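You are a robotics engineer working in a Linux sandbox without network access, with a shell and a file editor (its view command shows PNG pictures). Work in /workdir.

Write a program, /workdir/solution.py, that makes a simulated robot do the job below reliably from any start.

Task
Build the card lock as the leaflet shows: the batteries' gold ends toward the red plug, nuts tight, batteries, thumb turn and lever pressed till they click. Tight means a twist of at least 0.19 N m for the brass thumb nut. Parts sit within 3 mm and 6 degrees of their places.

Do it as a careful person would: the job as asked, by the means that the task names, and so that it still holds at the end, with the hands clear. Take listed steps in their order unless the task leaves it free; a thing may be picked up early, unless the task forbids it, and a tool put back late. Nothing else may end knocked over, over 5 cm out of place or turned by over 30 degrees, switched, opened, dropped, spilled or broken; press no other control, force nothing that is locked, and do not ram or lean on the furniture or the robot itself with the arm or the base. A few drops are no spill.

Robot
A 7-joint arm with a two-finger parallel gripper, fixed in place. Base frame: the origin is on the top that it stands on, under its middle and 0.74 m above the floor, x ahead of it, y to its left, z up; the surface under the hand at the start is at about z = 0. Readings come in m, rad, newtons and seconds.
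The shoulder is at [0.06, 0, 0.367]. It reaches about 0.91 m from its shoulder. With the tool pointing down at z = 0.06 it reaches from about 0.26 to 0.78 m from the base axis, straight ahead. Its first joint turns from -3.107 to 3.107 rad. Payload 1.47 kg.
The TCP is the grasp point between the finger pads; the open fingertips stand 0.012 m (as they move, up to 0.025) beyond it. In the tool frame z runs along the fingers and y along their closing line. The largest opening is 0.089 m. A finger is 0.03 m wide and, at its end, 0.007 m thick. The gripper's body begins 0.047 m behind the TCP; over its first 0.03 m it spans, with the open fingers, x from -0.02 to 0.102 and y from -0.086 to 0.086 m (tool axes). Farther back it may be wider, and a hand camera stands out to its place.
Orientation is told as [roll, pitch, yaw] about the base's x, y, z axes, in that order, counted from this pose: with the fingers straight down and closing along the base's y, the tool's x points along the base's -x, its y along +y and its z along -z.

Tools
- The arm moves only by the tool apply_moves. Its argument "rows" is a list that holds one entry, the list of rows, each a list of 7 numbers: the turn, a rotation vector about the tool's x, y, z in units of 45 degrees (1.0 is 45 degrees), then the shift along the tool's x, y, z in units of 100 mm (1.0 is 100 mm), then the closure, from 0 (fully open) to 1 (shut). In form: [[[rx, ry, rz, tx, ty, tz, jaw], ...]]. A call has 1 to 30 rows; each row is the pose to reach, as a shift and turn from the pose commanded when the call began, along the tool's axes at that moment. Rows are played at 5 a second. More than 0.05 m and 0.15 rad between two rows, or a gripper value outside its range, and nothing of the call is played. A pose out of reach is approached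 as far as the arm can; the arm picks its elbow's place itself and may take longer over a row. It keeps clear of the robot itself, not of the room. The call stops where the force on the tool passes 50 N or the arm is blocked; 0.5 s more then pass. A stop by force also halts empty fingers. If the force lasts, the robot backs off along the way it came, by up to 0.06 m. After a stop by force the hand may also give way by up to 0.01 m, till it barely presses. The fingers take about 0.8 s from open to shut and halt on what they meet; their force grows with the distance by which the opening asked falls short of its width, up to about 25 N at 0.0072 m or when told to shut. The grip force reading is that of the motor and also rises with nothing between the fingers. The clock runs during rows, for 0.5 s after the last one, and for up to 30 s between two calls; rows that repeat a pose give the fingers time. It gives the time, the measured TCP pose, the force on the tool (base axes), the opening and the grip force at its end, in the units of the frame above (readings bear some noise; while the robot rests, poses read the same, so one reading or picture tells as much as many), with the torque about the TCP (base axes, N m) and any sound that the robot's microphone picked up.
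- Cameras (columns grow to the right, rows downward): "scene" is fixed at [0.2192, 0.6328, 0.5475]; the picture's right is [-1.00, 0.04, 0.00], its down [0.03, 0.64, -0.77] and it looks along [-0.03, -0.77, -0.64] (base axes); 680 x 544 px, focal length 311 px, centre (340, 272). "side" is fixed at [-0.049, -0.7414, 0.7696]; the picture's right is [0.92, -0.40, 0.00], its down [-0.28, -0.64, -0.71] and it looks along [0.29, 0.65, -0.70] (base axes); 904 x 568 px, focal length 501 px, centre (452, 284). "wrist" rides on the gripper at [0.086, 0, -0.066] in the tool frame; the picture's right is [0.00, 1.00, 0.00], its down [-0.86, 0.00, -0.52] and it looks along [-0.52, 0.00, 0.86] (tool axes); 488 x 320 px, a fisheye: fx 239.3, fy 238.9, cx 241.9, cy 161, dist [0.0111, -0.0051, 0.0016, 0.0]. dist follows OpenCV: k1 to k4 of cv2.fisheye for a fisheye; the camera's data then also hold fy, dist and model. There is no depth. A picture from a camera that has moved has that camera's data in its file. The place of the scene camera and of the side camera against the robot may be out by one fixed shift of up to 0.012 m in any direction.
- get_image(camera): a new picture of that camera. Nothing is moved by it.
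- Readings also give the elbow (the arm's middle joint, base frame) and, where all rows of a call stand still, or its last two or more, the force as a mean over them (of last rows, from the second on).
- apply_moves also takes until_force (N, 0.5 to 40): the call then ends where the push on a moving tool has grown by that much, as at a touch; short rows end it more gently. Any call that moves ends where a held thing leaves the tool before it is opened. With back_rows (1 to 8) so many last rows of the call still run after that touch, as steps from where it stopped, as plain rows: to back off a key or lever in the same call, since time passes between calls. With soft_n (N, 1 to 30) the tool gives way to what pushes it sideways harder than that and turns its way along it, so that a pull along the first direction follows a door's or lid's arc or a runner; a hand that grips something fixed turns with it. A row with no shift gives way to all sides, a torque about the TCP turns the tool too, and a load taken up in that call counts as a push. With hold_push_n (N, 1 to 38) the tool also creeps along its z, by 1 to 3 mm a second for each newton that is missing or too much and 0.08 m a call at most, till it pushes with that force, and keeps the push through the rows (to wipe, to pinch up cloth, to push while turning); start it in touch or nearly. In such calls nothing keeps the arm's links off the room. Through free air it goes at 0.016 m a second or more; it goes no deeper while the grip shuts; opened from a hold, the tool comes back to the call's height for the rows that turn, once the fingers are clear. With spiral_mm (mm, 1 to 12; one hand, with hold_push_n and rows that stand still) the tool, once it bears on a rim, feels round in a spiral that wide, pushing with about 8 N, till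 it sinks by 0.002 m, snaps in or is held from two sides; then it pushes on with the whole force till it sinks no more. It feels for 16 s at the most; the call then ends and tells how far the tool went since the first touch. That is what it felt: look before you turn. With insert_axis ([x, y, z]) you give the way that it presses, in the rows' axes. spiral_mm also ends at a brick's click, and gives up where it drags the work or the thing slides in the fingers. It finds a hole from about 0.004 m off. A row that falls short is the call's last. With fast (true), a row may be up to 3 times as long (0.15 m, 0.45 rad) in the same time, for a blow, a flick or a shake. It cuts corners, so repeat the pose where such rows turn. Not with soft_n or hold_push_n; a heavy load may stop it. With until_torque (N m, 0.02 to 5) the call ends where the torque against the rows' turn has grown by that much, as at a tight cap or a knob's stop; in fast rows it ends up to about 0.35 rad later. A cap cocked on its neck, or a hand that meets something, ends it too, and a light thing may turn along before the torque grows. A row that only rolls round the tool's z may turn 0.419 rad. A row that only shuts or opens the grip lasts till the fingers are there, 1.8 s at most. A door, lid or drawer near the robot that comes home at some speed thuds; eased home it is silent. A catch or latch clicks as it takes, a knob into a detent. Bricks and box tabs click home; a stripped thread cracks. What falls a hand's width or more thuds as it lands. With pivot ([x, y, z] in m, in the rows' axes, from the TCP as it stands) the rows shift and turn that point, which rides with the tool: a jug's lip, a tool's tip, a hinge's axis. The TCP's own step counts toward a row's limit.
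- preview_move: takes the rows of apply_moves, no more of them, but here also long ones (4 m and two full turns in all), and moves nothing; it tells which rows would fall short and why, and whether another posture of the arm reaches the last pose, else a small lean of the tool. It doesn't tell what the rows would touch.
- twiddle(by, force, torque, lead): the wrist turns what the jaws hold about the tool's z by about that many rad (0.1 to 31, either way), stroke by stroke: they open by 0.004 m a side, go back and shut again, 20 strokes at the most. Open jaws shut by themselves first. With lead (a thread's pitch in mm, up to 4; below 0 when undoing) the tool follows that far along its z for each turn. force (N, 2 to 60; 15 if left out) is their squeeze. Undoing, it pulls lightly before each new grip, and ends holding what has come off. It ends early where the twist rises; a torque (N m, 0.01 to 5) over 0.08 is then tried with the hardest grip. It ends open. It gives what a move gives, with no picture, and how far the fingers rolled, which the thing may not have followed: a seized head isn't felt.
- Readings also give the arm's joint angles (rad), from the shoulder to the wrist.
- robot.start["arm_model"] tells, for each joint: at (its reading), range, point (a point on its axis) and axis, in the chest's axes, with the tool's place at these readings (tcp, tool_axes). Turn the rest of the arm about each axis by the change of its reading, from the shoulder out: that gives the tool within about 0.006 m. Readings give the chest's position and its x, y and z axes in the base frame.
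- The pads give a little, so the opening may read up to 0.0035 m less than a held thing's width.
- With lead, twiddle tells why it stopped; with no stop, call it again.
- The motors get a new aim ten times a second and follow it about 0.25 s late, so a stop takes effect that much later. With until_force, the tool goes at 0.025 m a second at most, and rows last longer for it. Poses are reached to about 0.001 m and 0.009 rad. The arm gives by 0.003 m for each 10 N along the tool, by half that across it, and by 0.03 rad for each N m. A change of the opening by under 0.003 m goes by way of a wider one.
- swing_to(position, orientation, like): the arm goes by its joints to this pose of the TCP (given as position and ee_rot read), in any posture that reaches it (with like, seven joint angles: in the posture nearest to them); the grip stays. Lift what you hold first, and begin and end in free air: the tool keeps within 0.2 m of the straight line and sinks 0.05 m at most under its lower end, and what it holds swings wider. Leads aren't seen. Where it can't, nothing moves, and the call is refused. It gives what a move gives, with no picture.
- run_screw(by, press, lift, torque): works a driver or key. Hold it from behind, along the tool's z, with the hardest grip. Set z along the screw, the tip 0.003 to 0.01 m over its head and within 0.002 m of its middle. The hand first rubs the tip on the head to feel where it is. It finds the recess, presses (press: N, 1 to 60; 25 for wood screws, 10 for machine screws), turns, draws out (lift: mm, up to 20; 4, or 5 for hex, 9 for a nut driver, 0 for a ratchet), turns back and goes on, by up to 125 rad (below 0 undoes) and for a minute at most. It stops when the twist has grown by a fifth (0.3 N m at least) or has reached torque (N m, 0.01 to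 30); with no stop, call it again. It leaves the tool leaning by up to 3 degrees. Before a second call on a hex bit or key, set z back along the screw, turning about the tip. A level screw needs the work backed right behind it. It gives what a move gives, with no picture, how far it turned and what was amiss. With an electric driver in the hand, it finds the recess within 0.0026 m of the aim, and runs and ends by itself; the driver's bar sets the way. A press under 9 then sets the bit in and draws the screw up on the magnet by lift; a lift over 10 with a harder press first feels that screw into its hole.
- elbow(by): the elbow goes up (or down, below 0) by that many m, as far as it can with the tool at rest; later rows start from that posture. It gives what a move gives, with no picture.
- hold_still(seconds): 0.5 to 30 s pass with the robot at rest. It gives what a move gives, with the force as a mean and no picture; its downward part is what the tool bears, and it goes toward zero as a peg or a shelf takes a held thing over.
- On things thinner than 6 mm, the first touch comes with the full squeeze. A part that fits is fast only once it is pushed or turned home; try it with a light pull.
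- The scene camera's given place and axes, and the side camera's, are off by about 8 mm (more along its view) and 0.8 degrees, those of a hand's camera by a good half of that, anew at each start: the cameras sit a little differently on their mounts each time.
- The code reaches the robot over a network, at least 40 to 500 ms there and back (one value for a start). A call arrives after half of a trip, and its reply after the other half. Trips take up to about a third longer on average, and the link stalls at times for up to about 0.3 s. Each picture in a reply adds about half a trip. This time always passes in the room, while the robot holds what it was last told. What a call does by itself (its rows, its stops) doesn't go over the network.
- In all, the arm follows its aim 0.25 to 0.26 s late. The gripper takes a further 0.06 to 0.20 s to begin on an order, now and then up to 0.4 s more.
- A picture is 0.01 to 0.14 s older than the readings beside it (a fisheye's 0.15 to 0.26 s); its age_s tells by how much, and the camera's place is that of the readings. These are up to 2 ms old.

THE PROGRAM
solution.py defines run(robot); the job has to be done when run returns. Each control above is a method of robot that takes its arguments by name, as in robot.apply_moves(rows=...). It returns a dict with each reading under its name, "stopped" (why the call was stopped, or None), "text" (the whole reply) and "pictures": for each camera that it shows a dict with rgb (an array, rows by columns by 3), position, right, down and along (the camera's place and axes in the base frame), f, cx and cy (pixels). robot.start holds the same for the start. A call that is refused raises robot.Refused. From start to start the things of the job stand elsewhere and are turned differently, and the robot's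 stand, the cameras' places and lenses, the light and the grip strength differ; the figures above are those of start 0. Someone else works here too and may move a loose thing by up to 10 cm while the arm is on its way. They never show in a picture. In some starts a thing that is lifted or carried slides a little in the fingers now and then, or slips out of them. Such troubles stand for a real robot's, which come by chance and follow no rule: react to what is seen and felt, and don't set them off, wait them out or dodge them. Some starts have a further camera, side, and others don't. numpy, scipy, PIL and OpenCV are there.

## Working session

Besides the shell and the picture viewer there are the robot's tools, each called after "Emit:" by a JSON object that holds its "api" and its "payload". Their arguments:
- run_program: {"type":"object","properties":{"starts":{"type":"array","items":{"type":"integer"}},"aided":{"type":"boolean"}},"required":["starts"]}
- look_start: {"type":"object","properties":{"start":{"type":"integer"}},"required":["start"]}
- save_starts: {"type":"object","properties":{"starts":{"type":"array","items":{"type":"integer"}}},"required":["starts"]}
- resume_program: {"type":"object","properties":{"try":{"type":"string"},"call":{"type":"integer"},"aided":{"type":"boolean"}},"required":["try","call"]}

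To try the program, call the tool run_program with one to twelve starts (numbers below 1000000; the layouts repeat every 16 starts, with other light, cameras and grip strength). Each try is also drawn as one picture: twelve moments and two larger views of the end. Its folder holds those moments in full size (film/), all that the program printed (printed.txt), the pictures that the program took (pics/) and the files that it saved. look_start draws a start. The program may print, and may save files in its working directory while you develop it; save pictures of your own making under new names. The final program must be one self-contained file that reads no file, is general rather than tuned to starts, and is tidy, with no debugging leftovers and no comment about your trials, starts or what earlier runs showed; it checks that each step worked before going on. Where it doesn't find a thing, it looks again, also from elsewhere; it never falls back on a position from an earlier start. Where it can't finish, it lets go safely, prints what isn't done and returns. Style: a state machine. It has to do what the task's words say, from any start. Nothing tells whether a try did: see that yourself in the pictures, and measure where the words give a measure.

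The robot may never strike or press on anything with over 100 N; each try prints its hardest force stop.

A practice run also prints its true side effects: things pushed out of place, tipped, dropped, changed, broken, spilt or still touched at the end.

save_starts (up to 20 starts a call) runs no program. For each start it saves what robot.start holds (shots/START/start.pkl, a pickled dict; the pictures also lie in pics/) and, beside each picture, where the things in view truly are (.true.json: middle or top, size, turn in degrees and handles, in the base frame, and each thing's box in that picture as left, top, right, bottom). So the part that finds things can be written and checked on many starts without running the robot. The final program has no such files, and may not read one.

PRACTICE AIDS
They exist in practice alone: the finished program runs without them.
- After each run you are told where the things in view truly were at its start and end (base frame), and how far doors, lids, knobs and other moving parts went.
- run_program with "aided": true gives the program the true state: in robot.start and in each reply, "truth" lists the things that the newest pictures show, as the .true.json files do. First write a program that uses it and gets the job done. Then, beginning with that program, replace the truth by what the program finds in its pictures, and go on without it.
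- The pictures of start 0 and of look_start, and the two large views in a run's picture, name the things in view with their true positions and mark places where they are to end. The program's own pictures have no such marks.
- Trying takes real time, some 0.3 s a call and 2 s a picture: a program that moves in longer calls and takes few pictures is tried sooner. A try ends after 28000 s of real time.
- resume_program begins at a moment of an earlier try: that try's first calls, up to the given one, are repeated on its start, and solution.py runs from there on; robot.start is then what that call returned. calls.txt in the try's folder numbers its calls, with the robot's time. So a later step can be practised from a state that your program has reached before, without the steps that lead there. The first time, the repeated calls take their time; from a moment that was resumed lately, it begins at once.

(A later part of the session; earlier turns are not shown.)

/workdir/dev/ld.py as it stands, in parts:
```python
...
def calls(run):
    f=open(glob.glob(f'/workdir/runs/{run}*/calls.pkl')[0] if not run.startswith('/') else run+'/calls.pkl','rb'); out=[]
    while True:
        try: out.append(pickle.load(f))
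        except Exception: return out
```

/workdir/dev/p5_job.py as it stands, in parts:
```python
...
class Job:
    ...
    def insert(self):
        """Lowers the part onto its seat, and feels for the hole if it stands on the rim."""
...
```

```bash
cd /workdir && cat dev/p2_find.py dev/p2_scene.py dev/dbg.py dev/build.sh
```

```text
# ---------------------------------------------------------------- finding things by their colours

# How much each colour in a picture speaks for or against each paint of a shape.
COLOURS = ("table", "shade", "grey", "black", "blue", "green", "red", "brass", "brown", "glare")
PAINTS = {"steel": (-0.4, 0.3, 1, -0.3, -1, -1, -1, -1, -0.3, 0.8),
          "white": (-0.7, 0, 1, -1, -1, -0.5, -1, -1, -1, 0.8),
          "grey": (-0.7, 0.1, 1, 0, -1, -1, -1, -1, -0.5, 0.8),
          "mirror": (0, 0.3, 0.4, 0, -1, -1, -1, -1, 0, 0.3),
          "plate": (-1, -0.5, 1, 0.8, 0, -1, -1, -1, -1, 0.5),
          "black": (-1, -0.2, 0.5, 1, -0.5, -0.5, 0, -1, -0.5, 0),
          "label": (-2, -1, -0.5, 2, -2, 2, -2, -2, -1, -0.5),
          "dark": (-0.3, 0.5, 0, 1, -1, -1, -1, 0.3, 0.5, -0.5),
          "blue": (-0.7, -0.3, 0.1, 0.2, 1, -1, -1, -1, -1, 0),
          "green": (-0.7, -0.3, -0.2, 0, -1, 1, -1, -1, -1, 0),
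          "red": (-1, -1, -1, -1, -1, -1, 8, -1, 0, -1),
          "brass": (-0.7, -0.1, -0.7, -0.3, -1, -1, -0.5, 1, 0.2, 0.8),
          "hub": (-2, -2, -4, -1, -4, -4, -4, 8, 0, 4),
          "wood": (-1, 0.1, -0.7, -0.3, -1, -1, 0, 0, 1, -1),
          "pine": (-0.7, 0, -0.7, -1, -1, -1, -1, 0, 1, -0.5)}
Sighting = namedtuple("Sighting", "T score share area")  # score is about 1 at best; share is how much of the thing shows


def ramp(values, low, high):
    return np.clip((values - low) / (high - low), 0, 1)


def table_tone(views):
    """The commonest warm tone in these pictures."""
    tones = np.vstack([view.tones[view.free] for view in views])
    tones = tones[(tones[:, 2] > np.percentile(tones[:, 2], 30)) & (tones[:, 0] - tones[:, 1] > 0.1)]
    apart = tones[::len(tones) // 300, None, :2] - tones[::len(tones) // 3000, :2]
    tone = tones[::len(tones) // 300][(norm(apart) < 0.03).sum(1).argmax()]
    return np.median(tones[norm(tones[:, :2] - tone[:2]) < 0.04], 0)


def colours_of(tones, free, rgb):
    """Each pixel's shares of the COLOURS, from its tones as against the table's."""
    def smooth(image):
        small = cv2.resize(image, None, fx=1 / 8, fy=1 / 8, interpolation=cv2.INTER_AREA)
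        return cv2.resize(cv2.GaussianBlur(small, (0, 0), 4), image.shape[::-1])

    red, blue, light = np.moveaxis(tones, -1, 0)
    plain = ((np.hypot(red, blue) < 0.05) & (light > -0.7) & free).astype(np.float32)
    red, blue, light = (tone - smooth(tone * plain) / (smooth(plain) + 0.01) for tone in (red, blue, light))
    cool = ramp(blue - red, 0.04, 0.13)
    claims = {"blue": ramp(blue - red, 0.5, 0.7) * ramp(blue, 0.2, 0.35),
              "green": ramp(-red, 0.17, 0.3), "red": ramp(red + 0.4 * blue, 0.25, 0.5),
              "brass": np.maximum(ramp(-blue, 0.27, 0.42), ramp(-blue, 0.03, 0.15) * ramp(light, 0.2, 0.35)),
              "glare": ramp(rgb[..., :2].min(-1).astype(np.float32), 235, 250),
              "black": np.maximum(cool * ramp(-light, 0.6, 0.95), ramp(-light, 1.3, 1.7)), "grey": cool,
              "brown": ramp(red + 0.35 * blue, 0.025, 0.055), "shade": ramp(-light, 0.12, 0.3), "table": 1}
    left, shares = np.ones_like(red), {}
    for colour, claim in claims.items():
        shares[colour] = left * claim
        left = left - shares[colour]
    return np.dstack([shares[colour] for colour in COLOURS]).astype(np.float32)


def painted(looks, eye, points):
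    """The paint that the ray through each point meets first. Upright grey faces mirror the table."""
    paints, nearest = np.full(points.shape[:-1], "", "U6"), np.full(points.shape[:-1], np.inf)
    for k, solid in enumerate(looks):
        depth = solid.entry(eye, points, -0.01 * MM * (k + 1))
        front = depth < nearest
        paints[front], nearest[front] = solid.paint or "mirror", depth[front]
        if solid.paint in ("steel", "white", "grey") and solid.T[2, 2] > 0.99:
            heights = eye[2] + (points[..., 2] - eye[2]) * np.minimum(depth, 9)
            paints[front & (heights < solid.T[2, 3] + solid.half[2] - 2 * MM)] = "mirror"
    return paints


def level_grid(centre, height, cell, count):
    ticks = np.arange(-count, count + 1) * cell
    return np.dstack([*np.meshgrid(centre[0] + ticks, centre[1] + ticks), np.full((len(ticks),) * 2, height)])


def search(kind, view, near, reach, others=(), turn=PI, height=None):
    """The pose within `reach` and `turn` of `near` in which the kind's paints agree best with the picture."""
    height = near[2, 3] + (0.7 * kind.height if height is None else height)
    slant = norm(view.eye[:2] - near[:2, 3]) / max(view.eye[2] - height, 0.03)
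    size = kind.radius + min(0.7 * kind.height * (slant + 0.2), 0.5 * kind.radius + 0.01) + 0.004
    cell = max(size / (30 if turn > 1 else 70), reach / 25, 0.7 * norm(view.eye - near[:3, 3]) / view.camera.focal[0])
    count, spare = int(size / cell) + 2, int(np.ceil(reach / cell))
    window = level_grid(near[:2, 3], height, cell, count + spare)
    pixels = view.project(window)
    usable = view.shows(pixels) & ~hidden(window, view.eye, others, 0, 9)
    colours = sample(view.colours, pixels) * usable[..., None]
    votes = {paint: colours @ np.float32(row) for paint, row in PAINTS.items()}
    main = kind.looks[0].paint
    spill = -0.7 * colours @ np.float32(np.array(PAINTS[main]) == 1)
    grid = window[spare:len(window) - spare, spare:len(window) - spare]
    period = min(2 * turn, 2 * PI / kind.repeats)
    steps = 1 if kind.is_round else int(period * kind.radius / (3 * cell)) + 1
    best = (-np.inf, None)
    for yaw in (np.arange(steps) - (steps - 1) / 2) * period / steps:
        T = near @ flat(0, 0, 0, yaw)
        paints = painted(kind.looks, carry(inverse(T), view.eye), carry(inverse(T), grid))
        body = (paints != "").astype(np.float32)
        wider = cv2.dilate(body, np.ones((5, 5)))
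        total = cv2.matchTemplate(spill, wider - body, cv2.TM_CCORR)
        for paint in {solid.paint or "mirror" for solid in kind.looks} | {"mirror"}:
            total += cv2.matchTemplate(votes[paint], (paints == paint).astype(np.float32), cv2.TM_CCORR)
        if total.max() > best[0]:
            row, column = np.unravel_index(total.argmax(), total.shape)
            shown = usable[row:row + len(grid), column:column + len(grid)] * wider
            worth = (shown * body * np.where(paints == "mirror", 0.3, 1)).sum()
            best = (total.max(), Sighting(shifted(T, np.array([column - spare, row - spare, 0]) * cell),
                                          total.max() / max(worth, 1), shown.sum() / max(wider.sum(), 1), worth * cell ** 2))
    return best[1]


def blobs(view, colour, ground, mask):
    """The patches of a colour within the mask: the area, the middle and the reach of each on the table."""
    mask = (mask & (view.colours[..., COLOURS.index(colour)] > 0.5)).astype(np.uint8)
    labels, count = ndimage.label(cv2.morphologyEx(mask, cv2.MORPH_CLOSE, np.ones((3, 3))))
    area = norm(ground - view.eye) ** 3 / view.eye[2] / view.camera.focal.prod()
    found = []
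    for label, size in enumerate(ndimage.sum(area, labels, range(1, count + 1)), 1):
        if size > 20 * MM ** 2:
            inside = labels == label
            middle = np.average(ground[inside], 0, area[inside])
            found.append((size, middle, norm(ground[inside] - middle).max()))
    return found


# ---------------------------------------------------------------- what is known of the room

# The colour that gives each kind away, and the least and the most of it that is seen, in mm2.
TELLTALES = ((TRAY, "brown", 3000, 16000), (BLOCK, "brown", 400, 4500), (COVER, "grey", 5000, 60000),
             (HOLDER, "red", 20, 400), (HOLDER, "black", 1500, 12000), (LEVER, "grey", 500, 7000),
             (BOARD, "green", 150, 2500), (BATTERY, "blue", 100, 3500), (MOTOR, "grey", 400, 5000),
             (THUMB_TURN, "grey", 80, 3000), (CAM, "brass", 350, 3000), (NUT, "brass", 120, 3000),
             (CAM, "glare", 300, 1500), (NUT, "glare", 150, 1000), (THUMB_TURN, "glare", 100, 1000),
             (MOTOR, "glare", 300, 2000))
SURE = 1.4  # the trust at which a thing's kind is beyond doubt
BROWN = COLOURS.index("brown")


class Scene:
    """The table, the things on it, and the lock with what has been fitted to it."""

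    def __init__(self):
        self.things, self.fitted, self.base, self.leaflet = [], [], None, None
        self.table = np.zeros((0, 2), np.float32)

    @property
    def facing(self):
        """The lock's frame, turned so that its y points away from the robot."""
        return self.base.T @ flat(0, 0, 0, PI * (self.base.T[:2, 1] @ self.base.T[:2, 3] < 0))

    def everything(self):
        return self.things + self.fitted + [thing for thing in (self.base, self.leaflet) if thing]

    def hulls(self, *without):
        return [solid for thing in self.everything() if thing not in without for solid in thing.hull()]

    def obstacles(self, *without):
        """The things and the wall behind the table."""
        if self.base is None:
            return []
        far = carry(inverse(self.facing), np.c_[self.table, np.zeros(len(self.table))])[:, 1].max()
        return self.hulls(*without) + [box(0, far / MM + 500, 4000, 1000, -100, 1500).placed(self.facing)]

    def covers(self, *without):
        """What may stand in the way of a view."""
        return STAND + self.hulls(*without, *self.of_kind(TRAY))

    def of_kind(self, kind):
        return sorted((thing for thing in self.things if thing.kind is kind), key=lambda thing: -thing.trust)

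    def on_table(self, point, margin=0.0):
        return cv2.pointPolygonTest(self.table / np.float32(MM), tuple(point[:2] / MM), True) > margin / MM

    def map_table(self, view):
        ground = view.ground(0.0)
        mask = (view.colours[..., 0] > 0.8) & view.free & (norm(ground - view.eye) < 2.6 * view.eye[2])
        labels, count = ndimage.label(cv2.erode(mask.astype(np.uint8), np.ones((5, 5))))
        large = np.bincount(labels.ravel()) > 2500
        points = np.vstack([self.table, ground[large[labels] & (labels > 0), :2].astype(np.float32)])
        if len(points):
            self.table = cv2.convexHull(points)[:, 0]

    def find_base(self, view):
        ground = view.ground(0.0)
        for size, middle, _ in blobs(view, "brown", ground, view.free & ~hidden(ground, view.eye, STAND)):
            if size > 0.008 and self.on_table(middle):
                seen = search(BASE, view, flat(*middle[:2]), 0.2, STAND, height=0.045)
                seen = search(BASE, view, seen.T, 0.02, STAND, 0.1, 0.045)
                grade = seen.score * seen.share
                if seen.score > 0.6 and seen.share > 0.6 and (self.base is None or grade > self.base.grade):
                    self.base = Thing(BASE, seen.T, grade)

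    def find_leaflet(self, views):
        """The sheet stands behind the lock; its pose is where its rim parts paper from table in all the views."""
        rim = np.array([(x, 0, 0, 1) for x in np.linspace(-0.19, 0.19, 20)]
                       + [(side * 0.21, y, -side, 0) for side in (-1, 1) for y in np.linspace(0.01, 0.1, 10)])
        face = np.array(list(itertools.product(np.linspace(-0.19, 0.19, 9), (0.025, 0.05, 0.08, 0.12))))
        sheet = pose(turn=(LEAFLET_SLOPE, 0, 0))
        T = self.facing @ flat(0, 0.22)
        for step in (0.016, 0.004, 0.001):
            inside, outside = (rim[:, :2] + way * (step + 0.001) * rim[:, 2:] for way in (1, -1))
            points = carry(sheet, np.pad(np.vstack([inside, outside, face]), ((0, 0), (0, 1))))
            ticks = np.arange(-4, 5) * step
            wide = np.arange(-12, 13) * step if step > 0.01 else ticks
            turns = ticks[abs(ticks) < 0.05] * 4
            poses = np.array([T @ flat(x, y, 0, yaw) for x in wide for y in wide[abs(wide) < 0.13] for yaw in turns])
            total = np.zeros(len(poses))
            for view in views:
                pixels = view.project(points @ poses[:, :3, :3].transpose(0, 2, 1) + poses[:, None, :3, 3])
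                shown = np.split(view.shows(pixels), [len(rim), 2 * len(rim)], 1)
                table = np.split(sample(view.colours[..., :2].sum(-1), pixels), [len(rim), 2 * len(rim)], 1)
                total += ((table[1] - table[0]) * shown[0] * shown[1]).sum(1) - 2 * (table[2] * shown[2]).sum(1)
            T = poses[total.argmax()]
        self.leaflet = Thing(LEAFLET, T) if total.max() > 5 else None

    def observe(self, view):
        """Checks the loose things that are known against the view, and adds those that are new."""
        self.map_table(view)
        offers, tried = self.recheck(view), set()
        while self.take_best(offers + self.discover(view, tried)):
            offers = []

    def recheck(self, view):
        """Forgets what is gone and updates what shows better than before; returns the things that are now in doubt."""
        doubtful = []
        for thing in list(self.things):
            if view.shows(view.project(carry(thing.T, thing.kind.corners))).mean() > 0.4:
                others = self.covers(thing)
                seen = search(thing.kind, view, thing.T, 0.008, others, 0.15)
                if seen.share > 0.5 and seen.score < 0.1:
                    self.things.remove(thing)
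                elif seen.share > 0.5 and grade_of(seen, view) > thing.grade:
                    turned = search(thing.kind, view, thing.T @ flat(0, 0, 0, PI), 0.008, others, 0.15)
                    if thing.kind.repeats == 1 and turned.score > seen.score:
                        seen, thing.T = turned, turned.T
                    fresh = self.examine(thing.kind, seen, view, others, thing.T)
                    if fresh.trust > min(SURE, thing.trust) - 0.25:
                        thing.T, thing.grade, thing.trust = fresh.T, fresh.grade, fresh.trust
                        thing.area = fresh.area
                    if fresh.trust < SURE:
                        self.things.remove(thing)
                        doubtful += [thing] * bool(seen.score > 0.3)
        return doubtful

    def discover(self, view, tried):
        """Tries each kind on the patches of its colour that nothing explains."""
        dubious = [thing for thing in self.things if len(self.of_kind(thing.kind)) > thing.kind.count]
        ground, others, found = view.ground(0.0), self.covers(*dubious), []
        mask = view.free & (norm(ground - view.eye) < min(0.62, 2.2 * view.eye[2]))
        mask[mask] = ~hidden(ground[mask], view.eye, others, -3 * MM)
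        for tray in self.of_kind(TRAY):
            mask[mask] = ~(hidden(ground[mask], view.eye, tray.hull(), -3 * MM) & (view.colours[mask][:, BROWN] > 0.5))
        patches = {colour: blobs(view, colour, ground, mask) for colour in COLOURS[2:]}
        for kind, colour, least, most in TELLTALES:
            for size, middle, reach in patches[colour]:
                key = (kind, colour, *(middle / 0.004).round())
                if least < size / MM ** 2 < most and key not in tried and self.on_table(middle, 0.01):
                    tried.add(key)
                    middle = middle + (view.eye - middle) * 0.7 * kind.height / view.eye[2]
                    seen = search(kind, view, flat(*middle[:2]), max(0.6 * reach, kind.radius), others)
                    if seen.score > 0.2 and seen.share > 0.5:
                        seen = search(kind, view, seen.T, 0.005, others, 0.15)
                        if seen.score > 0.4 and seen.share > 0.6:
                            found.append(self.examine(kind, seen, view, others))
        return found

    @staticmethod
    def examine(kind, seen, view, others, *guesses):
        fit = max((refine(kind.looks, T, [view], (0.003, 0.003, 0, 0, 0, 0.15), (4, 3, 2, 1.5), others)
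                   for T in [seen.T @ twin for twin in kind.twins] + list(guesses)), key=lambda fit: fit.match)
        thing = Thing(kind, fit.T if fit.match > 0.3 else seen.T, grade_of(seen, view), min(seen.score, 0.8) + fit.match)
        thing.area = seen.area * seen.score
        return thing

    def take_best(self, offers):
        """Adds the things that match best, the large before the small, where there is room for them."""
        count, known = 0, list(self.things)
        for thing in sorted(offers, key=lambda thing: -thing.trust - 0.25 * np.log(thing.area)):
            clashes = [other for other in self.things if overlap(thing, other)]
            if thing.trust > 0.95 and all(other in known and other.area < 0.5 * thing.area for other in clashes):
                self.things = [other for other in self.things if other not in clashes] + [thing]
                count += 1
        return count


def fit_base_and_mount(T, near, views):
    """Fits the base and the camera's place on the hand together: first by the colours in the near views, then by edges."""
    camera, rows, offsets = views[0].camera, [0.2 * np.eye(4)], [np.zeros(4)]
    for view in near:
        middle = view.ground(0.047)[tuple(camera.size[::-1] // 2)]
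        seen = search(BASE, view, T, 0.025, STAND, 0.03, 0.047)
        rows.append(np.c_[np.eye(2), -view.tool[:2, :2]])
        offsets.append((carry(seen.T @ inverse(T), middle) - middle)[:2])
    shifts = np.linalg.lstsq(np.vstack(rows), np.concatenate(offsets), rcond=None)[0]
    camera.mount = flat(*shifts[2:]) @ camera.mount
    return refine(BASE.looks, shifted(T, (*shifts[:2], 0)), views, ON_TABLE, (10, 8, 6, 4, 3, 2, 2, 1.5), STAND,
                  (0.006,) * 3 + (0.012,) * 3)


def grade_of(seen, view):
    return seen.share ** 2 / norm(view.eye - seen.T[:3, 3])


def overlap(a, b):
    """Whether two things would fill the same room. Things may lie on the tray."""
    if (a.kind is TRAY) != (b.kind is TRAY) and BLOCK not in (a.kind, b.kind):
        return False
    cores = [np.vstack([carry(solid.T, CUBE * solid.half * 0.4) for solid in thing.hull()]) for thing in (a, b)]
    return any((solid.distance(core) < 0).any() for thing, core in zip((b, a), cores) for solid in thing.hull())


import os as _os, io as _io
_log=open('log.txt','w')
def _say(*a): print(*a,file=_log,flush=True)
_STD={'stopped','text','time','position','ee_rot','ft_force','wrist_torque','grip_width','grip_force','joint angles','elbow',"joints allow a turn about the tool's z of",'chest position','chest axes','truth','pictures','mean force'}
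_NAMES={'square spindle':SPINDLE,'brass cam':CAM,'motor unit':MOTOR,'reader board':BOARD,'battery holder':HOLDER,'lock cover':COVER,'blue battery':BATTERY,'brass thumb nut':NUT,'thumb turn':THUMB_TURN,'lever handle':LEVER}
_G={k:v for k,v in globals().items() if isinstance(v,Kind) or (isinstance(v,type) and v.__module__==Job.__module__)}
_G.update({f'step{i}':s for i,s in enumerate(STEPS)})
_IDS={id(v):k for k,v in _G.items()}
class _P(_pickle.Pickler):
    def persistent_id(s,o): return _IDS.get(id(o))
class _U(_pickle.Unpickler):
    def persistent_load(s,k): return _G[k]
def _snapshot(job,n,name):
    d={k:v for k,v in job.__dict__.items() if k not in('arm','camera','views') and not callable(v)}; d['_after']=getattr(job.after_take,'__name__',None)
    _os.makedirs('snap',exist_ok=True)
    with open(f'snap/{n}_{name}.pkl','wb') as f: _P(f).dump((d,job.camera.mount,job.camera.table_tone,job.arm.aim,job.arm.jaw))
def run(robot):
    robot=Logged(robot); first=None
    if robot.start['time']>0:
        src,n,first=open('/workdir/dev/resume.txt').read().split()
        start=_pickle.load(open(f'/workdir/runs/{src}/calls.pkl','rb'))[2]
        if 'pictures' not in start or not start['pictures']: start=_pickle.load(open(f'/workdir/runs/{src}/origin.pkl','rb'))
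        _pickle.dump(start,open('origin.pkl','wb'))
        now=robot.start; robot.start=start; job=Job(robot)
        d,job.camera.mount,job.camera.table_tone,job.arm.aim,job.arm.jaw=_U(open(f'/workdir/runs/{src}/snap/{n}_{first}.pkl','rb')).load()
        job.__dict__.update(d); robot.n=int(n); job.arm.call('hold_still',seconds=0.5)
    else: job=Job(robot)
    note=job.arm.note; cur=['']; clock=[0]; t0=_time.time()
    def noted(reply):
        note(reply); a=job.arm; clock[0]=reply['time']
        if cur[0]=='align' and job.held is not None and reply.get('truth'):
            P=a.at@job.held; c=[t for t in reply['truth'] if _NAMES.get(t['name']) is job.part.kind]
            if c: t=min(c,key=lambda t:norm(P[:2,3]-t['centre'][:2])); _say('    inhand',(a.at[:3,:3].T@(np.r_[t['centre'][:2],t['foot_top_z'][0]]-carry(P,(0,0.0505*(job.part.kind is LEVER),0)))*1e3).round(1),'tilt',t['tilt'])
        if 'left the tool' in a.stopped: _say('    DROP',[t for t in reply.get('truth') or [] if _NAMES.get(t['name']) is job.part.kind],a.at[:3,3])
        extra={k:v for k,v in reply.items() if k not in _STD and not k.startswith('stopped in')}
        if cur[0] in _VERBOSE or a.stopped or extra:
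            s=f'    #{robot.n} t{reply["time"]:.0f} z{a.at[2,3]*1e3:.1f} F{a.force.round()} w{a.width*1e3:.1f}'
            if job.target is not None and job.held is not None:
                D=inverse(job.target)@a.at@job.held; s+=f' d{(D[:3,3]*1e3).round(1)} r{(turn_of(D)*1e3).round()}'
            st=a.stopped or ''
            _say(s,'TOUCH' if 'by as much as was asked' in st else st[:150],extra or '')
    job.arm.note=noted
    def wrap_state(name):
        f=getattr(job,name)
        def g(*a,**k):
            cur[0]=name; kind=job.todo[0].kind.name if job.todo else ''; robot.tag=(name,kind,len(job.todo))
            if clock[0]>_LIMIT+(robot.start['time'] if first else 0): print('TIME CAP'); return None
            _say(f'#{robot.n}',name,kind,f't{clock[0]:.0f} r{_time.time()-t0:.0f}'); _snapshot(job,robot.n,name)
            _pickle.dump(('state',{},dict(mount=job.camera.mount,tone=job.camera.table_tone,base=job.scene.base and job.scene.base.T,held=job.held,target=job.target,part=job.part and job.part.T,grasp=job.grasp and tuple(job.grasp),things=[(t.kind.name,t.T,t.grade,t.trust) for t in job.scene.things]),robot.tag,0),robot.f)
            try: return f(*a,**k)
            except Setback as e: _say('  SETBACK',e); raise
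        g.__name__=name; setattr(job,name,g)
    for name in _STATES: wrap_state(name)
    if first: job.after_take=getattr(job,job._after or 'bring'); job.find_lock=getattr(job,first)
    if _os.path.exists('/workdir/dev/exp.py') and first: exec(open('/workdir/dev/exp.py').read(),globals(),locals()); return
    job.run()
_STATES='find_lock calibrate survey start_afresh choose approach take set_down bring align insert tighten release press verify recover finish'.split()
_LIMIT=1700
_VERBOSE=('insert','release','press','tighten')
cd /workdir/dev
cat p0_head.py p1_shapes.py p1_parts.py p3_kin.py p2_view.py p2_fit.py p2_find.py p2_scene.py p3_plan.py p4_arm.py p5_job.py > /workdir/dev/final.py
if [ "$1" = final ]; then cp final.py ../solution.py; else cat final.py logw.py dbg.py > ../solution.py; fi
python3 -c "import ast;ast.parse(open('/workdir/solution.py').read())"
```

```bash
cd /workdir && bash dev/build.sh && cat dev/logw.py && ls dev/exp.py
```

```text
import pickle as _pickle, time as _time
np.set_printoptions(precision=2,suppress=True,linewidth=200)
class Logged:
    """dev only: records every call"""
    def __init__(s,robot):
        s._r=robot; s.start=robot.start; s.Refused=robot.Refused; s.tag=''; s.n=0
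        s.f=open('calls.pkl','wb'); _pickle.dump(('start',{},dict(robot.start),'',0),s.f); s.truth=robot.start.get('truth')
    def __getattr__(s,name):
        fn=getattr(s._r,name)
        def call(**kw):
            t=_time.time()
            try: r=fn(**kw)
            except s._r.Refused as e:
                _pickle.dump((name,kw,str(e),s.tag,_time.time()-t),s.f); s.f.flush(); raise
            s.n+=1
            if r.get('truth') is not None and r.get('pictures'): s.truth=r['truth']
            _pickle.dump((name,kw,dict(r),s.tag,_time.time()-t),s.f); s.f.flush()
            return r
        return callls: cannot access 'dev/exp.py': No such file or directory
```

Emit:
{"api": "run_program", "payload": {"starts": [55,50], "aided": true}}

```text
start 55: the program ran to its end; ended at 1148 s after 571 calls; force stops 0; side effects: none; picture: runs/020_start55/film.png
truly, at the start (base frame, m): square spindle middle [0.236, -0.46, 0.027], turned -90.0 degrees; brass cam middle [0.294, -0.563, 0.006], turned 25.0 degrees; motor unit middle [0.162, -0.543, 0.009], turned -13.0 degrees; reader board middle [0.471, 0.183, 0.007], turned -163.0 degrees; battery holder middle [0.221, 0.315, 0.009], turned 97.0 degrees; lock cover middle [0.397, -0.238, 0.014], turned 95.0 degrees; blue battery middle [0.44, 0.112, 0.007], turned 158.0 degrees; blue battery middle [0.407, -0.036, 0.007], turned 130.0 degrees; blue battery middle [0.172, -0.006, 0.007], turned 58.0 degrees; blue battery middle [0.399, -0.006, 0.007], turned 1.0 degrees; brass thumb nut middle [0.533, 0.077, 0.007], turned 61.0 degrees; brass thumb nut middle [0.329, -0.665, 0.007], turned 18.0 degrees; thumb turn middle [0.127, -0.615, 0.014], turned 137.0 degrees; lever handle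 middle [0.115, -0.292, 0.02], turned 178.0 degrees; leaflet middle [0.572, -0.278, 0.133], turned -94.0 degrees
truly, at the end (base frame, m): square spindle middle [0.276, -0.3, 0.07], turned -89.0 degrees; brass cam middle [0.276, -0.3, 0.064], turned 1.0 degrees; motor unit middle [0.276, -0.25, 0.056], turned 90.0 degrees; reader board middle [0.276, -0.208, 0.059], turned -90.0 degrees; battery holder middle [0.276, -0.127, 0.056], turned -90.0 degrees; lock cover middle [0.275, -0.2, 0.06], turned -90.0 degrees; blue battery middle [0.262, -0.099, 0.058], turned -90.0 degrees; blue battery middle [0.291, -0.099, 0.058], turned -90.0 degrees; blue battery middle [0.291, -0.154, 0.058], turned -90.0 degrees; blue battery middle [0.261, -0.154, 0.058], turned -90.0 degrees; brass thumb nut middle [0.276, -0.057, 0.081], turned 26.0 degrees; brass thumb nut middle [0.276, -0.343, 0.081], turned -5.0 degrees; thumb turn middle [0.275, -0.25, 0.088], turned 90.0 degrees; lever handle middle [0.326, -0.3, 0.094], turned -90.0 degrees; leaflet middle [0.572, -0.278, 0.133], turned -94.0 degrees
motor unit 0.86 0.86 0.5 False
spindle 0.54 0.73 2.1 False
cam 0.79 0.68 0.9 False
reader board 0.53 0.85 0.1 False
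battery holder 0.87 0.63 0.9 False
battery 0.81 0.62 0.5 True
battery 0.80 0.58 0.9 True
battery 0.81 0.50 1.0 True
battery 0.79 0.54 0.9 True
cover 1.08 0.91 0.9 False
nut 0.76 0.84 0.2 False
nut 0.75 0.88 0.3 False
thumb turn 0.82 0.64 0.5 False
lever 0.81 0.74 0.8 True
The lock is built.

start 50: the program ran to its end; ended at 1240 s after 746 calls; force stops 0; side effects: none; picture: runs/020_start50/film.png
truly, at the start (base frame, m): square spindle middle [0.186, -0.46, 0.027], turned -90.0 degrees; brass cam middle [0.168, -0.547, 0.006], turned 172.0 degrees; motor unit middle [0.104, -0.462, 0.009], turned 103.0 degrees; reader board middle [0.069, 0.245, 0.007], turned 142.0 degrees; battery holder middle [0.179, 0.079, 0.009], turned -92.0 degrees; lock cover middle [0.383, -0.198, 0.014], turned -92.0 degrees; blue battery middle [0.226, 0.112, 0.007], turned 125.0 degrees; blue battery middle [0.372, 0.003, 0.007], turned -157.0 degrees; blue battery middle [0.151, -0.058, 0.007], turned -126.0 degrees; blue battery middle [0.436, 0.107, 0.007], turned -61.0 degrees; brass thumb nut middle [0.222, 0.257, 0.007], turned -37.0 degrees; brass thumb nut middle [0.363, -0.5, 0.007], turned -143.0 degrees; thumb turn middle [0.133, -0.361, 0.014], turned 74.0 degrees; lever handle middle [0.47, -0.57, 0.02], turned -100.0 degrees; leaflet middle [0.538, -0.215, 0.133], turned -90.0 degrees
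truly, at the end (base frame, m): square spindle middle [0.226, -0.3, 0.07], turned -90.0 degrees; brass cam middle [0.225, -0.301, 0.064], turned 180.0 degrees; motor unit middle [0.227, -0.25, 0.056], turned 90.0 degrees; reader board middle [0.232, -0.199, 0.062], turned -84.0 degrees; battery holder middle [0.179, 0.079, 0.009], turned -92.0 degrees; lock cover middle [0.383, -0.198, 0.014], turned -92.0 degrees; blue battery middle [0.226, 0.112, 0.007], turned 125.0 degrees; blue battery middle [0.372, 0.003, 0.007], turned -157.0 degrees; blue battery middle [0.151, -0.058, 0.007], turned -126.0 degrees; blue battery middle [0.436, 0.107, 0.007], turned -61.0 degrees; brass thumb nut middle [0.222, 0.257, 0.007], turned -37.0 degrees; brass thumb nut middle [0.363, -0.5, 0.007], turned -143.0 degrees; thumb turn middle [0.133, -0.361, 0.014], turned 74.0 degrees; lever handle middle [0.47, -0.57, 0.02], turned -100.0 degrees
Setback: the fingers closed to 46 mm on the motor unit
motor unit 0.92 0.92 0.7 False
spindle 0.44 0.90 1.1 False
cam 0.75 0.66 1.3 False
Setback: the part slipped out of the fingers
No reader board was found.
Not done: reader board, battery holder, battery, battery, battery, battery, cover, nut, nut, thumb turn, lever
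```

```bash
cd /workdir && ls runs/020_start55 && cat runs/020_start55/log.txt | cut -c1-260 | awk '/thumb turn/{f=1} f' | head -90
```

```text
calls.pkl
calls.txt
film
film.png
log.txt
pics
printed.txt
snap
solution.py
#510 survey thumb turn t1053 r809
#510 choose thumb turn t1053 r809
#513 approach thumb turn t1061 r812
#521 take thumb turn t1071 r821
#524 bring thumb turn t1075 r823
#526 align thumb turn t1079 r826
    inhand [-0.9  0.1 -0.2] tilt 0
#528 insert thumb turn t1080 r828
    #529 t1081 z136.5 F[ 0.  0. -0.] w10.8 d[ 0.2  0.1 20.8] r[ 2. -2. -0.]  
    #530 t1083 z130.9 F[ 0.  0. -1.] w10.8 d[ 0.1 -0.1 15.2] r[-0. -2. -0.]  
    #531 t1084 z130.1 F[0. 1. 1.] w10.8 d[ 0.1 -0.2 14.4] r[ 2. -2. -0.] TOUCH 
    #532 t1091 z115.8 F[-2. -0.  2.] w10.8 d[-0.2  2.4  0.1] r[12. -3. -1.] stopped in row 6: it sank and bears again, or is held from two sides; the commanded pose is now the measured one {'the tool went since the first touch': [0.0018, 0.0007, -0.014], 'hear
#532 release thumb turn t1091 r835
    #533 t1093 z115.6 F[-2.  0.  1.] w11.1 d[-0.1  2.2 -0.1] r[12. -3. -1.] TOUCH 
    #534 t1094 z115.5 F[-1.  1.  0.] w17.2 d[-0.3  3.8 -0.2] r[12. -3. -1.]  {'heard': 'pop'}
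    #535 t1095 z124.8 F[0. 0. 0.] w17.2  
    #536 t1097 z165.3 F[ 1.  0. -0.] w17.2  
#536 press thumb turn t1097 r838
    #537 t1098 z165.2 F[-1. -1.  0.] w0.0  
    #538 t1099 z149.5 F[-0. -0. -1.] w0.0  
    #539 t1103 z126.5 F[-0. -0. -0.] w0.0 TOUCH 
    #540 t1106 z126.5 F[-0.  0.  0.] w0.0 TOUCH 
    #541 t1108 z170.7 F[-0.  0. -0.] w0.0  
    #542 t1109 z170.6 F[ 1.  0. -0.] w50.2  
#542 verify thumb turn t1109 r845
#544 survey lever t1110 r846
#544 choose lever t1110 r846
#546 approach lever t1114 r848
#554 take lever t1124 r855
#557 bring lever t1128 r858
#559 align lever t1131 r860
    inhand [-0.2 -0.1  0.9] tilt 1
#561 insert lever t1132 r861
    #562 t1134 z144.8 F[ 1. -0. -0.] w15.7 d[-0.1 -0.1 24.6] r[-2.  7.  4.]  
    #563 t1135 z141.5 F[-0.  0. -1.] w15.7 d[-0.2  0.7 21.1] r[ 3. -3.  4.]  
    #564 t1139 z120.9 F[0. 1. 1.] w15.7 d[ 0.4 -1.   1.1] r[-11.   4.  -7.] TOUCH 
#564 release lever t1139 r865
    #565 t1142 z120.0 F[-1.  0.  1.] w16.1 d[-0.1 -1.3  0.1] r[-9.  4. -7.] TOUCH {'heard': 'snap'}
    #566 t1143 z120.0 F[-0. -0. -0.] w23.9 d[ 1.2 -0.9  0.1] r[-9.  4. -7.]  
    #567 t1144 z129.2 F[ 0.  0. -0.] w23.9  
    #568 t1146 z170.2 F[ 0. -0.  0.] w23.9  
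#568 verify lever t1146 r869
#570 finish  t1147 r870
```

View /workdir/runs/020_start55/film.png

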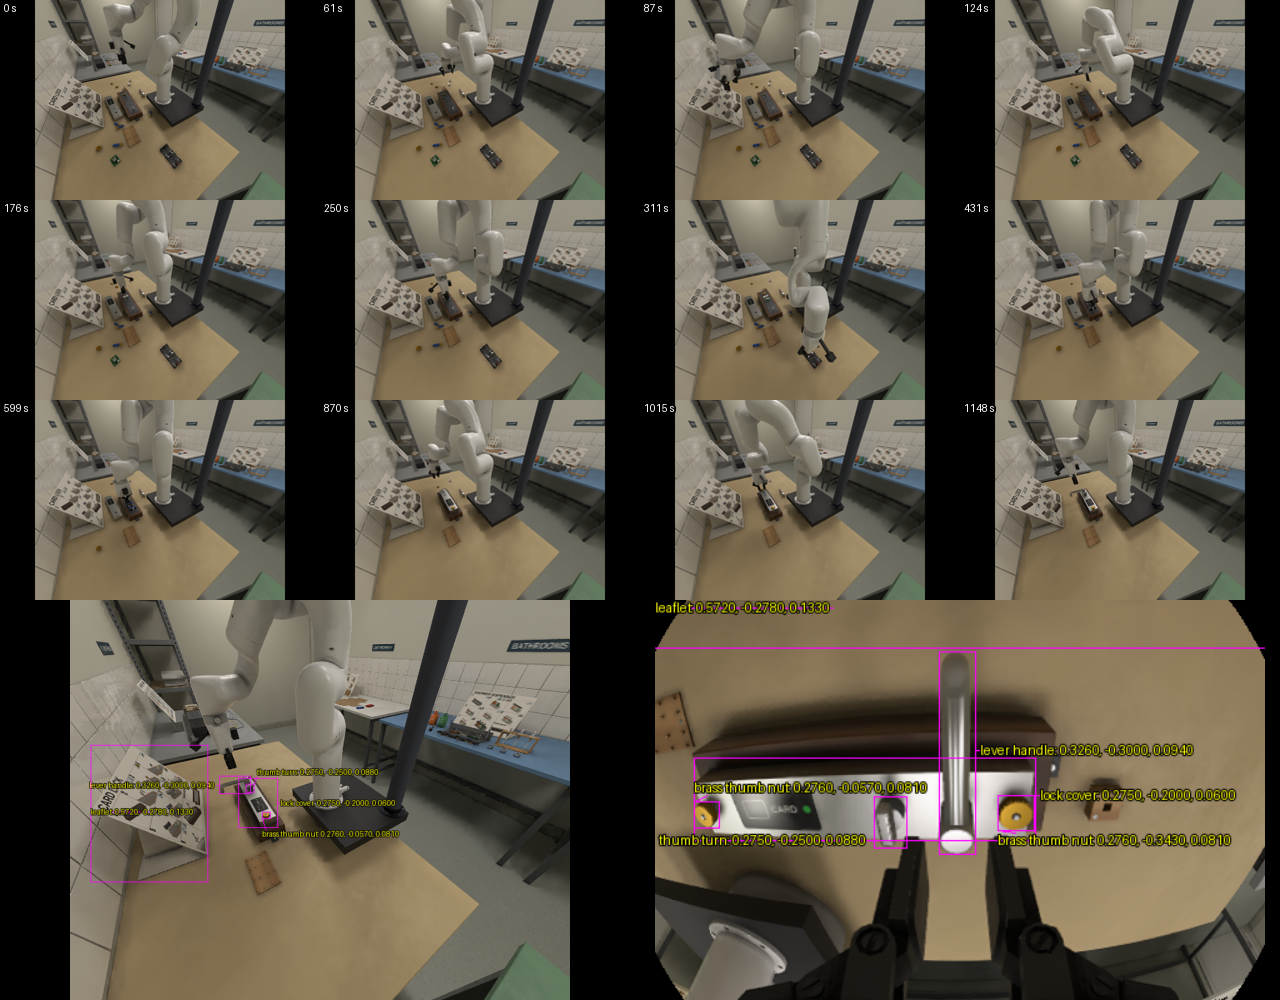

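```bash
cd /workdir && cat dev/ld.py && python3 - <<'E'
import sys; sys.path.insert(0,'dev')
from ld import *
import numpy as np
C=[c for c in calls('020_start55') if c[0]!='state']
for i,c in enumerate(C):
    if 520<=i<=545 or i in(565,566,570):
        r=c[2]
        if isinstance(r,str): print(i,c[0],r); continue
        t=[t for t in r.get('truth') or [] if t['name'] in('thumb turn',)]
        print(i,c[0],{k:v for k,v in c[1].items() if k!='rows'},r.get('position'),r.get('ft_force'),r.get('wrist_torque'),r.get('grip_width'),r.get('grip_force'),r.get('heard'),t)
print(C[532][2]['text'])
print(C[534][2]['text'])
print(C[570][2]['truth'])
E
```

```text
import pickle,glob
def calls(run):
    f=open(glob.glob(f'/workdir/runs/{run}*/calls.pkl')[0] if not run.startswith('/') else run+'/calls.pkl','rb'); out=[]
    while True:
        try: out.append(pickle.load(f))
        except Exception: return out
520 apply_moves {'until_force': 6.0} [0.1275, -0.6155, 0.0443] [0.0, 0.5, -0.2] [0.0, 0.01, -0.01] 0.0244 0.1 None [{'name': 'thumb turn', 'centre': [0.127, -0.615, 0.014], 'size': [0.022, 0.032, 0.028], 'yaw': 137.0, 'tilt': 0, 'foot_top_z': [0.0, 0.028]}]
521 apply_moves {'until_force': 4.0} [0.127, -0.614, 0.0417] [0.7, 0.1, 0.6] [-0.02, 0.02, -0.02] 0.0244 0.1 None [{'name': 'thumb turn', 'centre': [0.127, -0.615, 0.014], 'size': [0.022, 0.032, 0.028], 'yaw': 137.0, 'tilt': 0, 'foot_top_z': [0.0, 0.028]}]
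522 apply_moves {} [0.1266, -0.6144, 0.0417] [0.8, 0.5, 0.3] [0.0, -0.03, 0.01] 0.0114 21.2 None [{'name': 'thumb turn', 'centre': [0.126, -0.615, 0.014], 'size': [0.022, 0.032, 0.028], 'yaw': 142.0, 'tilt': 0, 'foot_top_z': [0.0, 0.028]}]
523 apply_moves {} [0.1271, -0.6141, 0.0619] [-0.7, 0.3, -0.5] [-0.03, 0.0, 0.01] 0.0114 20.7 None [{'name': 'thumb turn', 'centre': [0.127, -0.615, 0.034], 'size': [0.022, 0.032, 0.028], 'yaw': 142.0, 'tilt': 0, 'foot_top_z': [0.02, 0.048]}]
524 apply_moves {} [0.1266, -0.6135, 0.1016] [-0.5, 0.6, -1.3] [-0.02, 0.01, 0.03] 0.0114 21.1 None [{'name': 'thumb turn', 'centre': [0.126, -0.614, 0.074], 'size': [0.022, 0.032, 0.028], 'yaw': 142.0, 'tilt': 0, 'foot_top_z': [0.06, 0.088]}]
525 swing_to {'position': [0.25574785872128414, -0.449968694072635, 0.2499999999819214], 'orientation': [0.0010596609593997997, -0.006342233590431512, -2.683824746489797], 'like': [-1.0751662553113168, 0.15696975348295544, -0.08586415737868296, 2.0825130241929335, 0.009081337639381527, 0.9013426340689885, -1.6233727810650889]} [0.2559, -0.4498, 0.2506] [-0.3, 0.0, 0.0] [0.03, 0.0, 0.04] 0.0114 20.6 None [{'name': 'thumb turn', 'centre': [0.255, -0.45, 0.223], 'size': [0.022, 0.032, 0.028], 'yaw': 116.0, 'tilt': 0, 'foot_top_z': [0.209, 0.237]}]
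526 swing_to {'position': [0.27624773600295044, -0.25001877286090046, 0.1436990402977796], 'orientation': [6.753553272176305e-11, 6.089773130213416e-11, 3.141495033619152], 'like': [-0.8374059041470456, -0.06733557501489067, -0.020891030522230736, 2.7474562191030185, -0.0031567213402455435, 0.46145934691539464, -0.8553254437869824]} [0.2761, -0.2498, 0.1436] [-0.7, 1.1, -0.7] [-0.01, -0.01, -0.04] 0.0108 21.0 None [{'name': 'thumb turn', 'centre': [0.275, -0.25, 0.116], 'size': [0.022, 0.032, 0.028], 'yaw': 90.0, 'tilt': 0, 'foot_top_z': [0.102, 0.13]}]
527 hold_still {'seconds': 0.5} [0.2762, -0.25, 0.1435] [0.6, -0.6, -0.1] [0.0, 0.04, 0.0] 0.0108 21.1 None [{'name': 'thumb turn', 'centre': [0.275, -0.25, 0.116], 'size': [0.022, 0.032, 0.028], 'yaw': 90.0, 'tilt': 0, 'foot_top_z': [0.102, 0.13]}]
528 get_image {'camera': 'wrist'} None None None None None None [{'name': 'thumb turn', 'centre': [0.275, -0.25, 0.116], 'size': [0.022, 0.032, 0.028], 'yaw': 90.0, 'tilt': 0, 'foot_top_z': [0.102, 0.13]}]
529 apply_moves {'until_force': 5.0} [0.2763, -0.2501, 0.1365] [0.4, 0.0, -0.1] [0.0, 0.01, 0.0] 0.0108 20.9 None [{'name': 'thumb turn', 'centre': [0.273, -0.25, 0.109], 'size': [0.022, 0.032, 0.028], 'yaw': 90.0, 'tilt': 5, 'foot_top_z': [0.094, 0.124]}]
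530 apply_moves {'until_force': 5.0} [0.2762, -0.25, 0.1309] [0.0, 0.3, -1.1] [0.05, -0.01, 0.0] 0.0108 21.0 None [{'name': 'thumb turn', 'centre': [0.273, -0.25, 0.103], 'size': [0.022, 0.032, 0.028], 'yaw': 90.0, 'tilt': 5, 'foot_top_z': [0.088, 0.119]}]
531 apply_moves {'until_force': 5.0} [0.276, -0.25, 0.1301] [0.3, 0.9, 0.6] [-0.02, 0.01, -0.01] 0.0108 20.6 None [{'name': 'thumb turn', 'centre': [0.273, -0.25, 0.102], 'size': [0.022, 0.032, 0.028], 'yaw': 90.0, 'tilt': 5, 'foot_top_z': [0.087, 0.118]}]
532 apply_moves {'hold_push_n': 9.0, 'spiral_mm': 3.0, 'insert_axis': [0.07592685845980589, -0.001994225450161857, 0.9971113955969404]} [0.2782, -0.2497, 0.1158] [-2.5, -0.4, 1.5] [0.01, -0.16, 0.0] 0.0108 21.0 snap [{'name': 'thumb turn', 'centre': [0.276, -0.25, 0.088], 'size': [0.022, 0.032, 0.028], 'yaw': 90.0, 'tilt': 3, 'foot_top_z': [0.074, 0.103]}]
533 apply_moves {'until_force': 18.0} [0.278, -0.2498, 0.1156] [-1.5, 0.4, 1.3] [-0.02, -0.19, -0.06] 0.0111 20.9 None [{'name': 'thumb turn', 'centre': [0.276, -0.25, 0.088], 'size': [0.022, 0.032, 0.028], 'yaw': 90.0, 'tilt': 2, 'foot_top_z': [0.074, 0.103]}]
534 apply_moves {} [0.2796, -0.2496, 0.1155] [-1.1, 0.6, 0.2] [-0.04, 0.01, 0.03] 0.0172 0.0 pop [{'name': 'thumb turn', 'centre': [0.275, -0.25, 0.088], 'size': [0.022, 0.032, 0.028], 'yaw': 90.0, 'tilt': 0, 'foot_top_z': [0.074, 0.102]}]
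535 apply_moves {} [0.2788, -0.2492, 0.1248] [0.0, 0.0, 0.3] [0.0, -0.02, 0.01] 0.0172 0.0 None [{'name': 'thumb turn', 'centre': [0.275, -0.25, 0.088], 'size': [0.022, 0.032, 0.028], 'yaw': 90.0, 'tilt': 0, 'foot_top_z': [0.074, 0.102]}]
536 apply_moves {} [0.2795, -0.2495, 0.1653] [1.0, 0.1, -0.4] [0.01, 0.01, -0.01] 0.0172 0.1 None [{'name': 'thumb turn', 'centre': [0.275, -0.25, 0.088], 'size': [0.022, 0.032, 0.028], 'yaw': 90.0, 'tilt': 0, 'foot_top_z': [0.074, 0.102]}]
537 apply_moves {} [0.2794, -0.2495, 0.1652] [-0.9, -0.8, 0.2] [0.02, 0.02, -0.06] 0.0 16.3 None [{'name': 'thumb turn', 'centre': [0.275, -0.25, 0.088], 'size': [0.022, 0.032, 0.028], 'yaw': 90.0, 'tilt': 0, 'foot_top_z': [0.074, 0.102]}]
538 apply_moves {} [0.2773, -0.25, 0.1495] [-0.3, -0.2, -0.6] [-0.02, 0.01, -0.03] 0.0 16.8 None [{'name': 'thumb turn', 'centre': [0.275, -0.25, 0.088], 'size': [0.022, 0.032, 0.028], 'yaw': 90.0, 'tilt': 0, 'foot_top_z': [0.074, 0.102]}]
539 apply_moves {'until_force': 3.0} [0.2768, -0.2499, 0.1265] [-0.1, -0.1, -0.1] [-0.01, -0.03, -0.01] 0.0 16.7 None [{'name': 'thumb turn', 'centre': [0.275, -0.25, 0.088], 'size': [0.022, 0.032, 0.028], 'yaw': 90.0, 'tilt': 0, 'foot_top_z': [0.074, 0.102]}]
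540 apply_moves {'until_force': 30.0} [0.2769, -0.2501, 0.1265] [-0.5, 0.4, 0.0] [0.0, -0.01, 0.02] 0.0 16.2 None [{'name': 'thumb turn', 'centre': [0.275, -0.25, 0.088], 'size': [0.022, 0.032, 0.028], 'yaw': 90.0, 'tilt': 0, 'foot_top_z': [0.074, 0.102]}]
541 apply_moves {} [0.2756, -0.25, 0.1707] [-0.3, 0.2, -0.5] [-0.03, 0.01, -0.01] 0.0 16.7 None [{'name': 'thumb turn', 'centre': [0.275, -0.25, 0.088], 'size': [0.022, 0.032, 0.028], 'yaw': 90.0, 'tilt': 0, 'foot_top_z': [0.074, 0.102]}]
542 apply_moves {} [0.2757, -0.2501, 0.1706] [1.1, 0.2, -0.2] [-0.03, -0.02, 0.0] 0.0502 0.1 None [{'name': 'thumb turn', 'centre': [0.275, -0.25, 0.088], 'size': [0.022, 0.032, 0.028], 'yaw': 90.0, 'tilt': 0, 'foot_top_z': [0.074, 0.102]}]
543 hold_still {'seconds': 0.5} [0.2756, -0.2501, 0.1706] [0.0, -1.0, 0.2] [-0.01, 0.0, 0.0] 0.0502 0.1 None [{'name': 'thumb turn', 'centre': [0.275, -0.25, 0.088], 'size': [0.022, 0.032, 0.028], 'yaw': 90.0, 'tilt': 0, 'foot_top_z': [0.074, 0.102]}]
544 get_image {'camera': 'wrist'} None None None None None None [{'name': 'thumb turn', 'centre': [0.275, -0.25, 0.088], 'size': [0.022, 0.032, 0.028], 'yaw': 90.0, 'tilt': 0, 'foot_top_z': [0.074, 0.102]}]
545 apply_moves {} [0.2757, -0.2501, 0.1705] [0.5, 0.1, 0.4] [-0.01, 0.01, 0.02] 0.0322 0.1 None [{'name': 'thumb turn', 'centre': [0.275, -0.25, 0.088], 'size': [0.022, 0.032, 0.028], 'yaw': 90.0, 'tilt': 0, 'foot_top_z': [0.074, 0.102]}]
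565 apply_moves {'until_force': 18.0} [0.3145, -0.3004, 0.12] [-0.6, 0.5, 0.9] [0.1, 0.02, 0.0] 0.0161 21.0 snap [{'name': 'thumb turn', 'centre': [0.275, -0.25, 0.088], 'size': [0.022, 0.032, 0.028], 'yaw': 90.0, 'tilt': 0, 'foot_top_z': [0.074, 0.102]}]
566 apply_moves {} [0.3149, -0.3017, 0.12] [-0.2, -0.5, -0.4] [-0.01, -0.01, -0.04] 0.0239 0.1 None [{'name': 'thumb turn', 'centre': [0.275, -0.25, 0.088], 'size': [0.022, 0.032, 0.028], 'yaw': 90.0, 'tilt': 0, 'foot_top_z': [0.074, 0.102]}]
570 get_image {'camera': 'wrist'} None None None None None None [{'name': 'thumb turn', 'centre': [0.275, -0.25, 0.088], 'size': [0.022, 0.032, 0.028], 'yaw': 90.0, 'tilt': 0, 'foot_top_z': [0.074, 0.102]}]
time: 1091.0
position: [0.2782, -0.2497, 0.1158]
ee_rot: [0.003, -0.066, 3.14]
ft_force: [-2.5, -0.4, 1.5]
mean force: [-0.96, 0.2, 6.78]
wrist_torque: [0.01, -0.16, 0.0]
grip_width: 0.0108
grip_force: 21.0
joint angles: [-0.866, 0.059, 0.024, 2.71, -0.133, 0.417, -0.717]
elbow: [0.1091, -0.0526, 0.6565]
joints allow a turn about the tool's z of: [3.665, -2.269]
the tool went since the first touch: [0.0018, 0.0007, -0.014]
chest position: [-0.0001, 0.0001, 0.3669]
chest axes: [[1.0, 0.0, 0.0], [0.0, 1.0, 0.0], [0.0, 0.0, 1.0]]
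heard: snap
stopped in row 6: it sank and bears again, or is held from two sides; the commanded pose is now the measured one
time: 1094.3
position: [0.2796, -0.2496, 0.1155]
ee_rot: [0.003, -0.066, 3.14]
ft_force: [-1.1, 0.6, 0.2]
mean force: [-0.86, -0.05, 0.38]
wrist_torque: [-0.04, 0.01, 0.03]
grip_width: 0.0172
grip_force: 0.0
joint angles: [-0.864, 0.061, 0.024, 2.707, -0.133, 0.417, -0.714]
elbow: [0.1048, -0.0537, 0.6546]
joints allow a turn about the tool's z of: [3.84, -2.269]
chest position: [-0.0001, 0.0001, 0.3669]
chest axes: [[1.0, 0.0, 0.0], [0.0, 1.0, 0.0], [0.0, 0.0, 1.0]]
heard: pop
[{'name': 'square spindle', 'centre': [0.276, -0.3, 0.07], 'size': [0.008, 0.008, 0.046], 'yaw': -89.0, 'tilt': 1, 'foot_top_z': [0.047, 0.093]}, {'name': 'brass cam', 'centre': [0.276, -0.3, 0.064], 'size': [0.032, 0.032, 0.011], 'yaw': 1.0, 'tilt': 0, 'foot_top_z': [0.058, 0.069]}, {'name': 'motor unit', 'centre': [0.276, -0.25, 0.056], 'size': [0.026, 0.042, 0.018], 'yaw': 90.0, 'tilt': 0, 'foot_top_z': [0.047, 0.065]}, {'name': 'reader board', 'centre': [0.276, -0.208, 0.059], 'size': [0.034, 0.046, 0.014], 'yaw': -90.0, 'tilt': 0, 'foot_top_z': [0.052, 0.066]}, {'name': 'battery holder', 'centre': [0.276, -0.127, 0.056], 'size': [0.112, 0.052, 0.017], 'yaw': -90.0, 'tilt': 0, 'foot_top_z': [0.047, 0.064]}, {'name': 'lock cover', 'centre': [0.275, -0.2, 0.06], 'size': [0.312, 0.06, 0.027], 'yaw': -90.0, 'tilt': 0, 'foot_top_z': [0.047, 0.074]}, {'name': 'blue battery', 'centre': [0.262, -0.099, 0.058], 'size': [0.05, 0.014, 0.014], 'yaw': -90.0, 'tilt': 10, 'foot_top_z': [0.05, 0.066]}, {'name': 'blue battery', 'centre': [0.291, -0.099, 0.058], 'size': [0.05, 0.014, 0.014], 'yaw': -90.0, 'tilt': 4, 'foot_top_z': [0.051, 0.066]}, {'name': 'blue battery', 'centre': [0.291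, -0.154, 0.058], 'size': [0.05, 0.014, 0.014], 'yaw': -90.0, 'tilt': 7, 'foot_top_z': [0.05, 0.066]}, {'name': 'blue battery', 'centre': [0.261, -0.154, 0.058], 'size': [0.05, 0.014, 0.014], 'yaw': -90.0, 'tilt': 150, 'foot_top_z': [0.048, 0.068]}, {'name': 'brass thumb nut', 'centre': [0.276, -0.057, 0.081], 'size': [0.025, 0.025, 0.014], 'yaw': 26.0, 'tilt': 0, 'foot_top_z': [0.074, 0.088]}, {'name': 'brass thumb nut', 'centre': [0.276, -0.343, 0.081], 'size': [0.025, 0.025, 0.014], 'yaw': -5.0, 'tilt': 0, 'foot_top_z': [0.074, 0.088]}, {'name': 'thumb turn', 'centre': [0.275, -0.25, 0.088], 'size': [0.022, 0.032, 0.028], 'yaw': 90.0, 'tilt': 0, 'foot_top_z': [0.074, 0.102]}, {'name': 'lever handle', 'centre': [0.326, -0.3, 0.094], 'size': [0.024, 0.125, 0.04], 'yaw': -90.0, 'tilt': 0, 'foot_top_z': [0.074, 0.114]}, {'name': 'leaflet', 'centre': [0.572, -0.278, 0.133], 'size': [0.42, 0.193, 0.265], 'yaw': -94.0, 'tilt': 0, 'foot_top_z': [0.0, 0.265]}]
```

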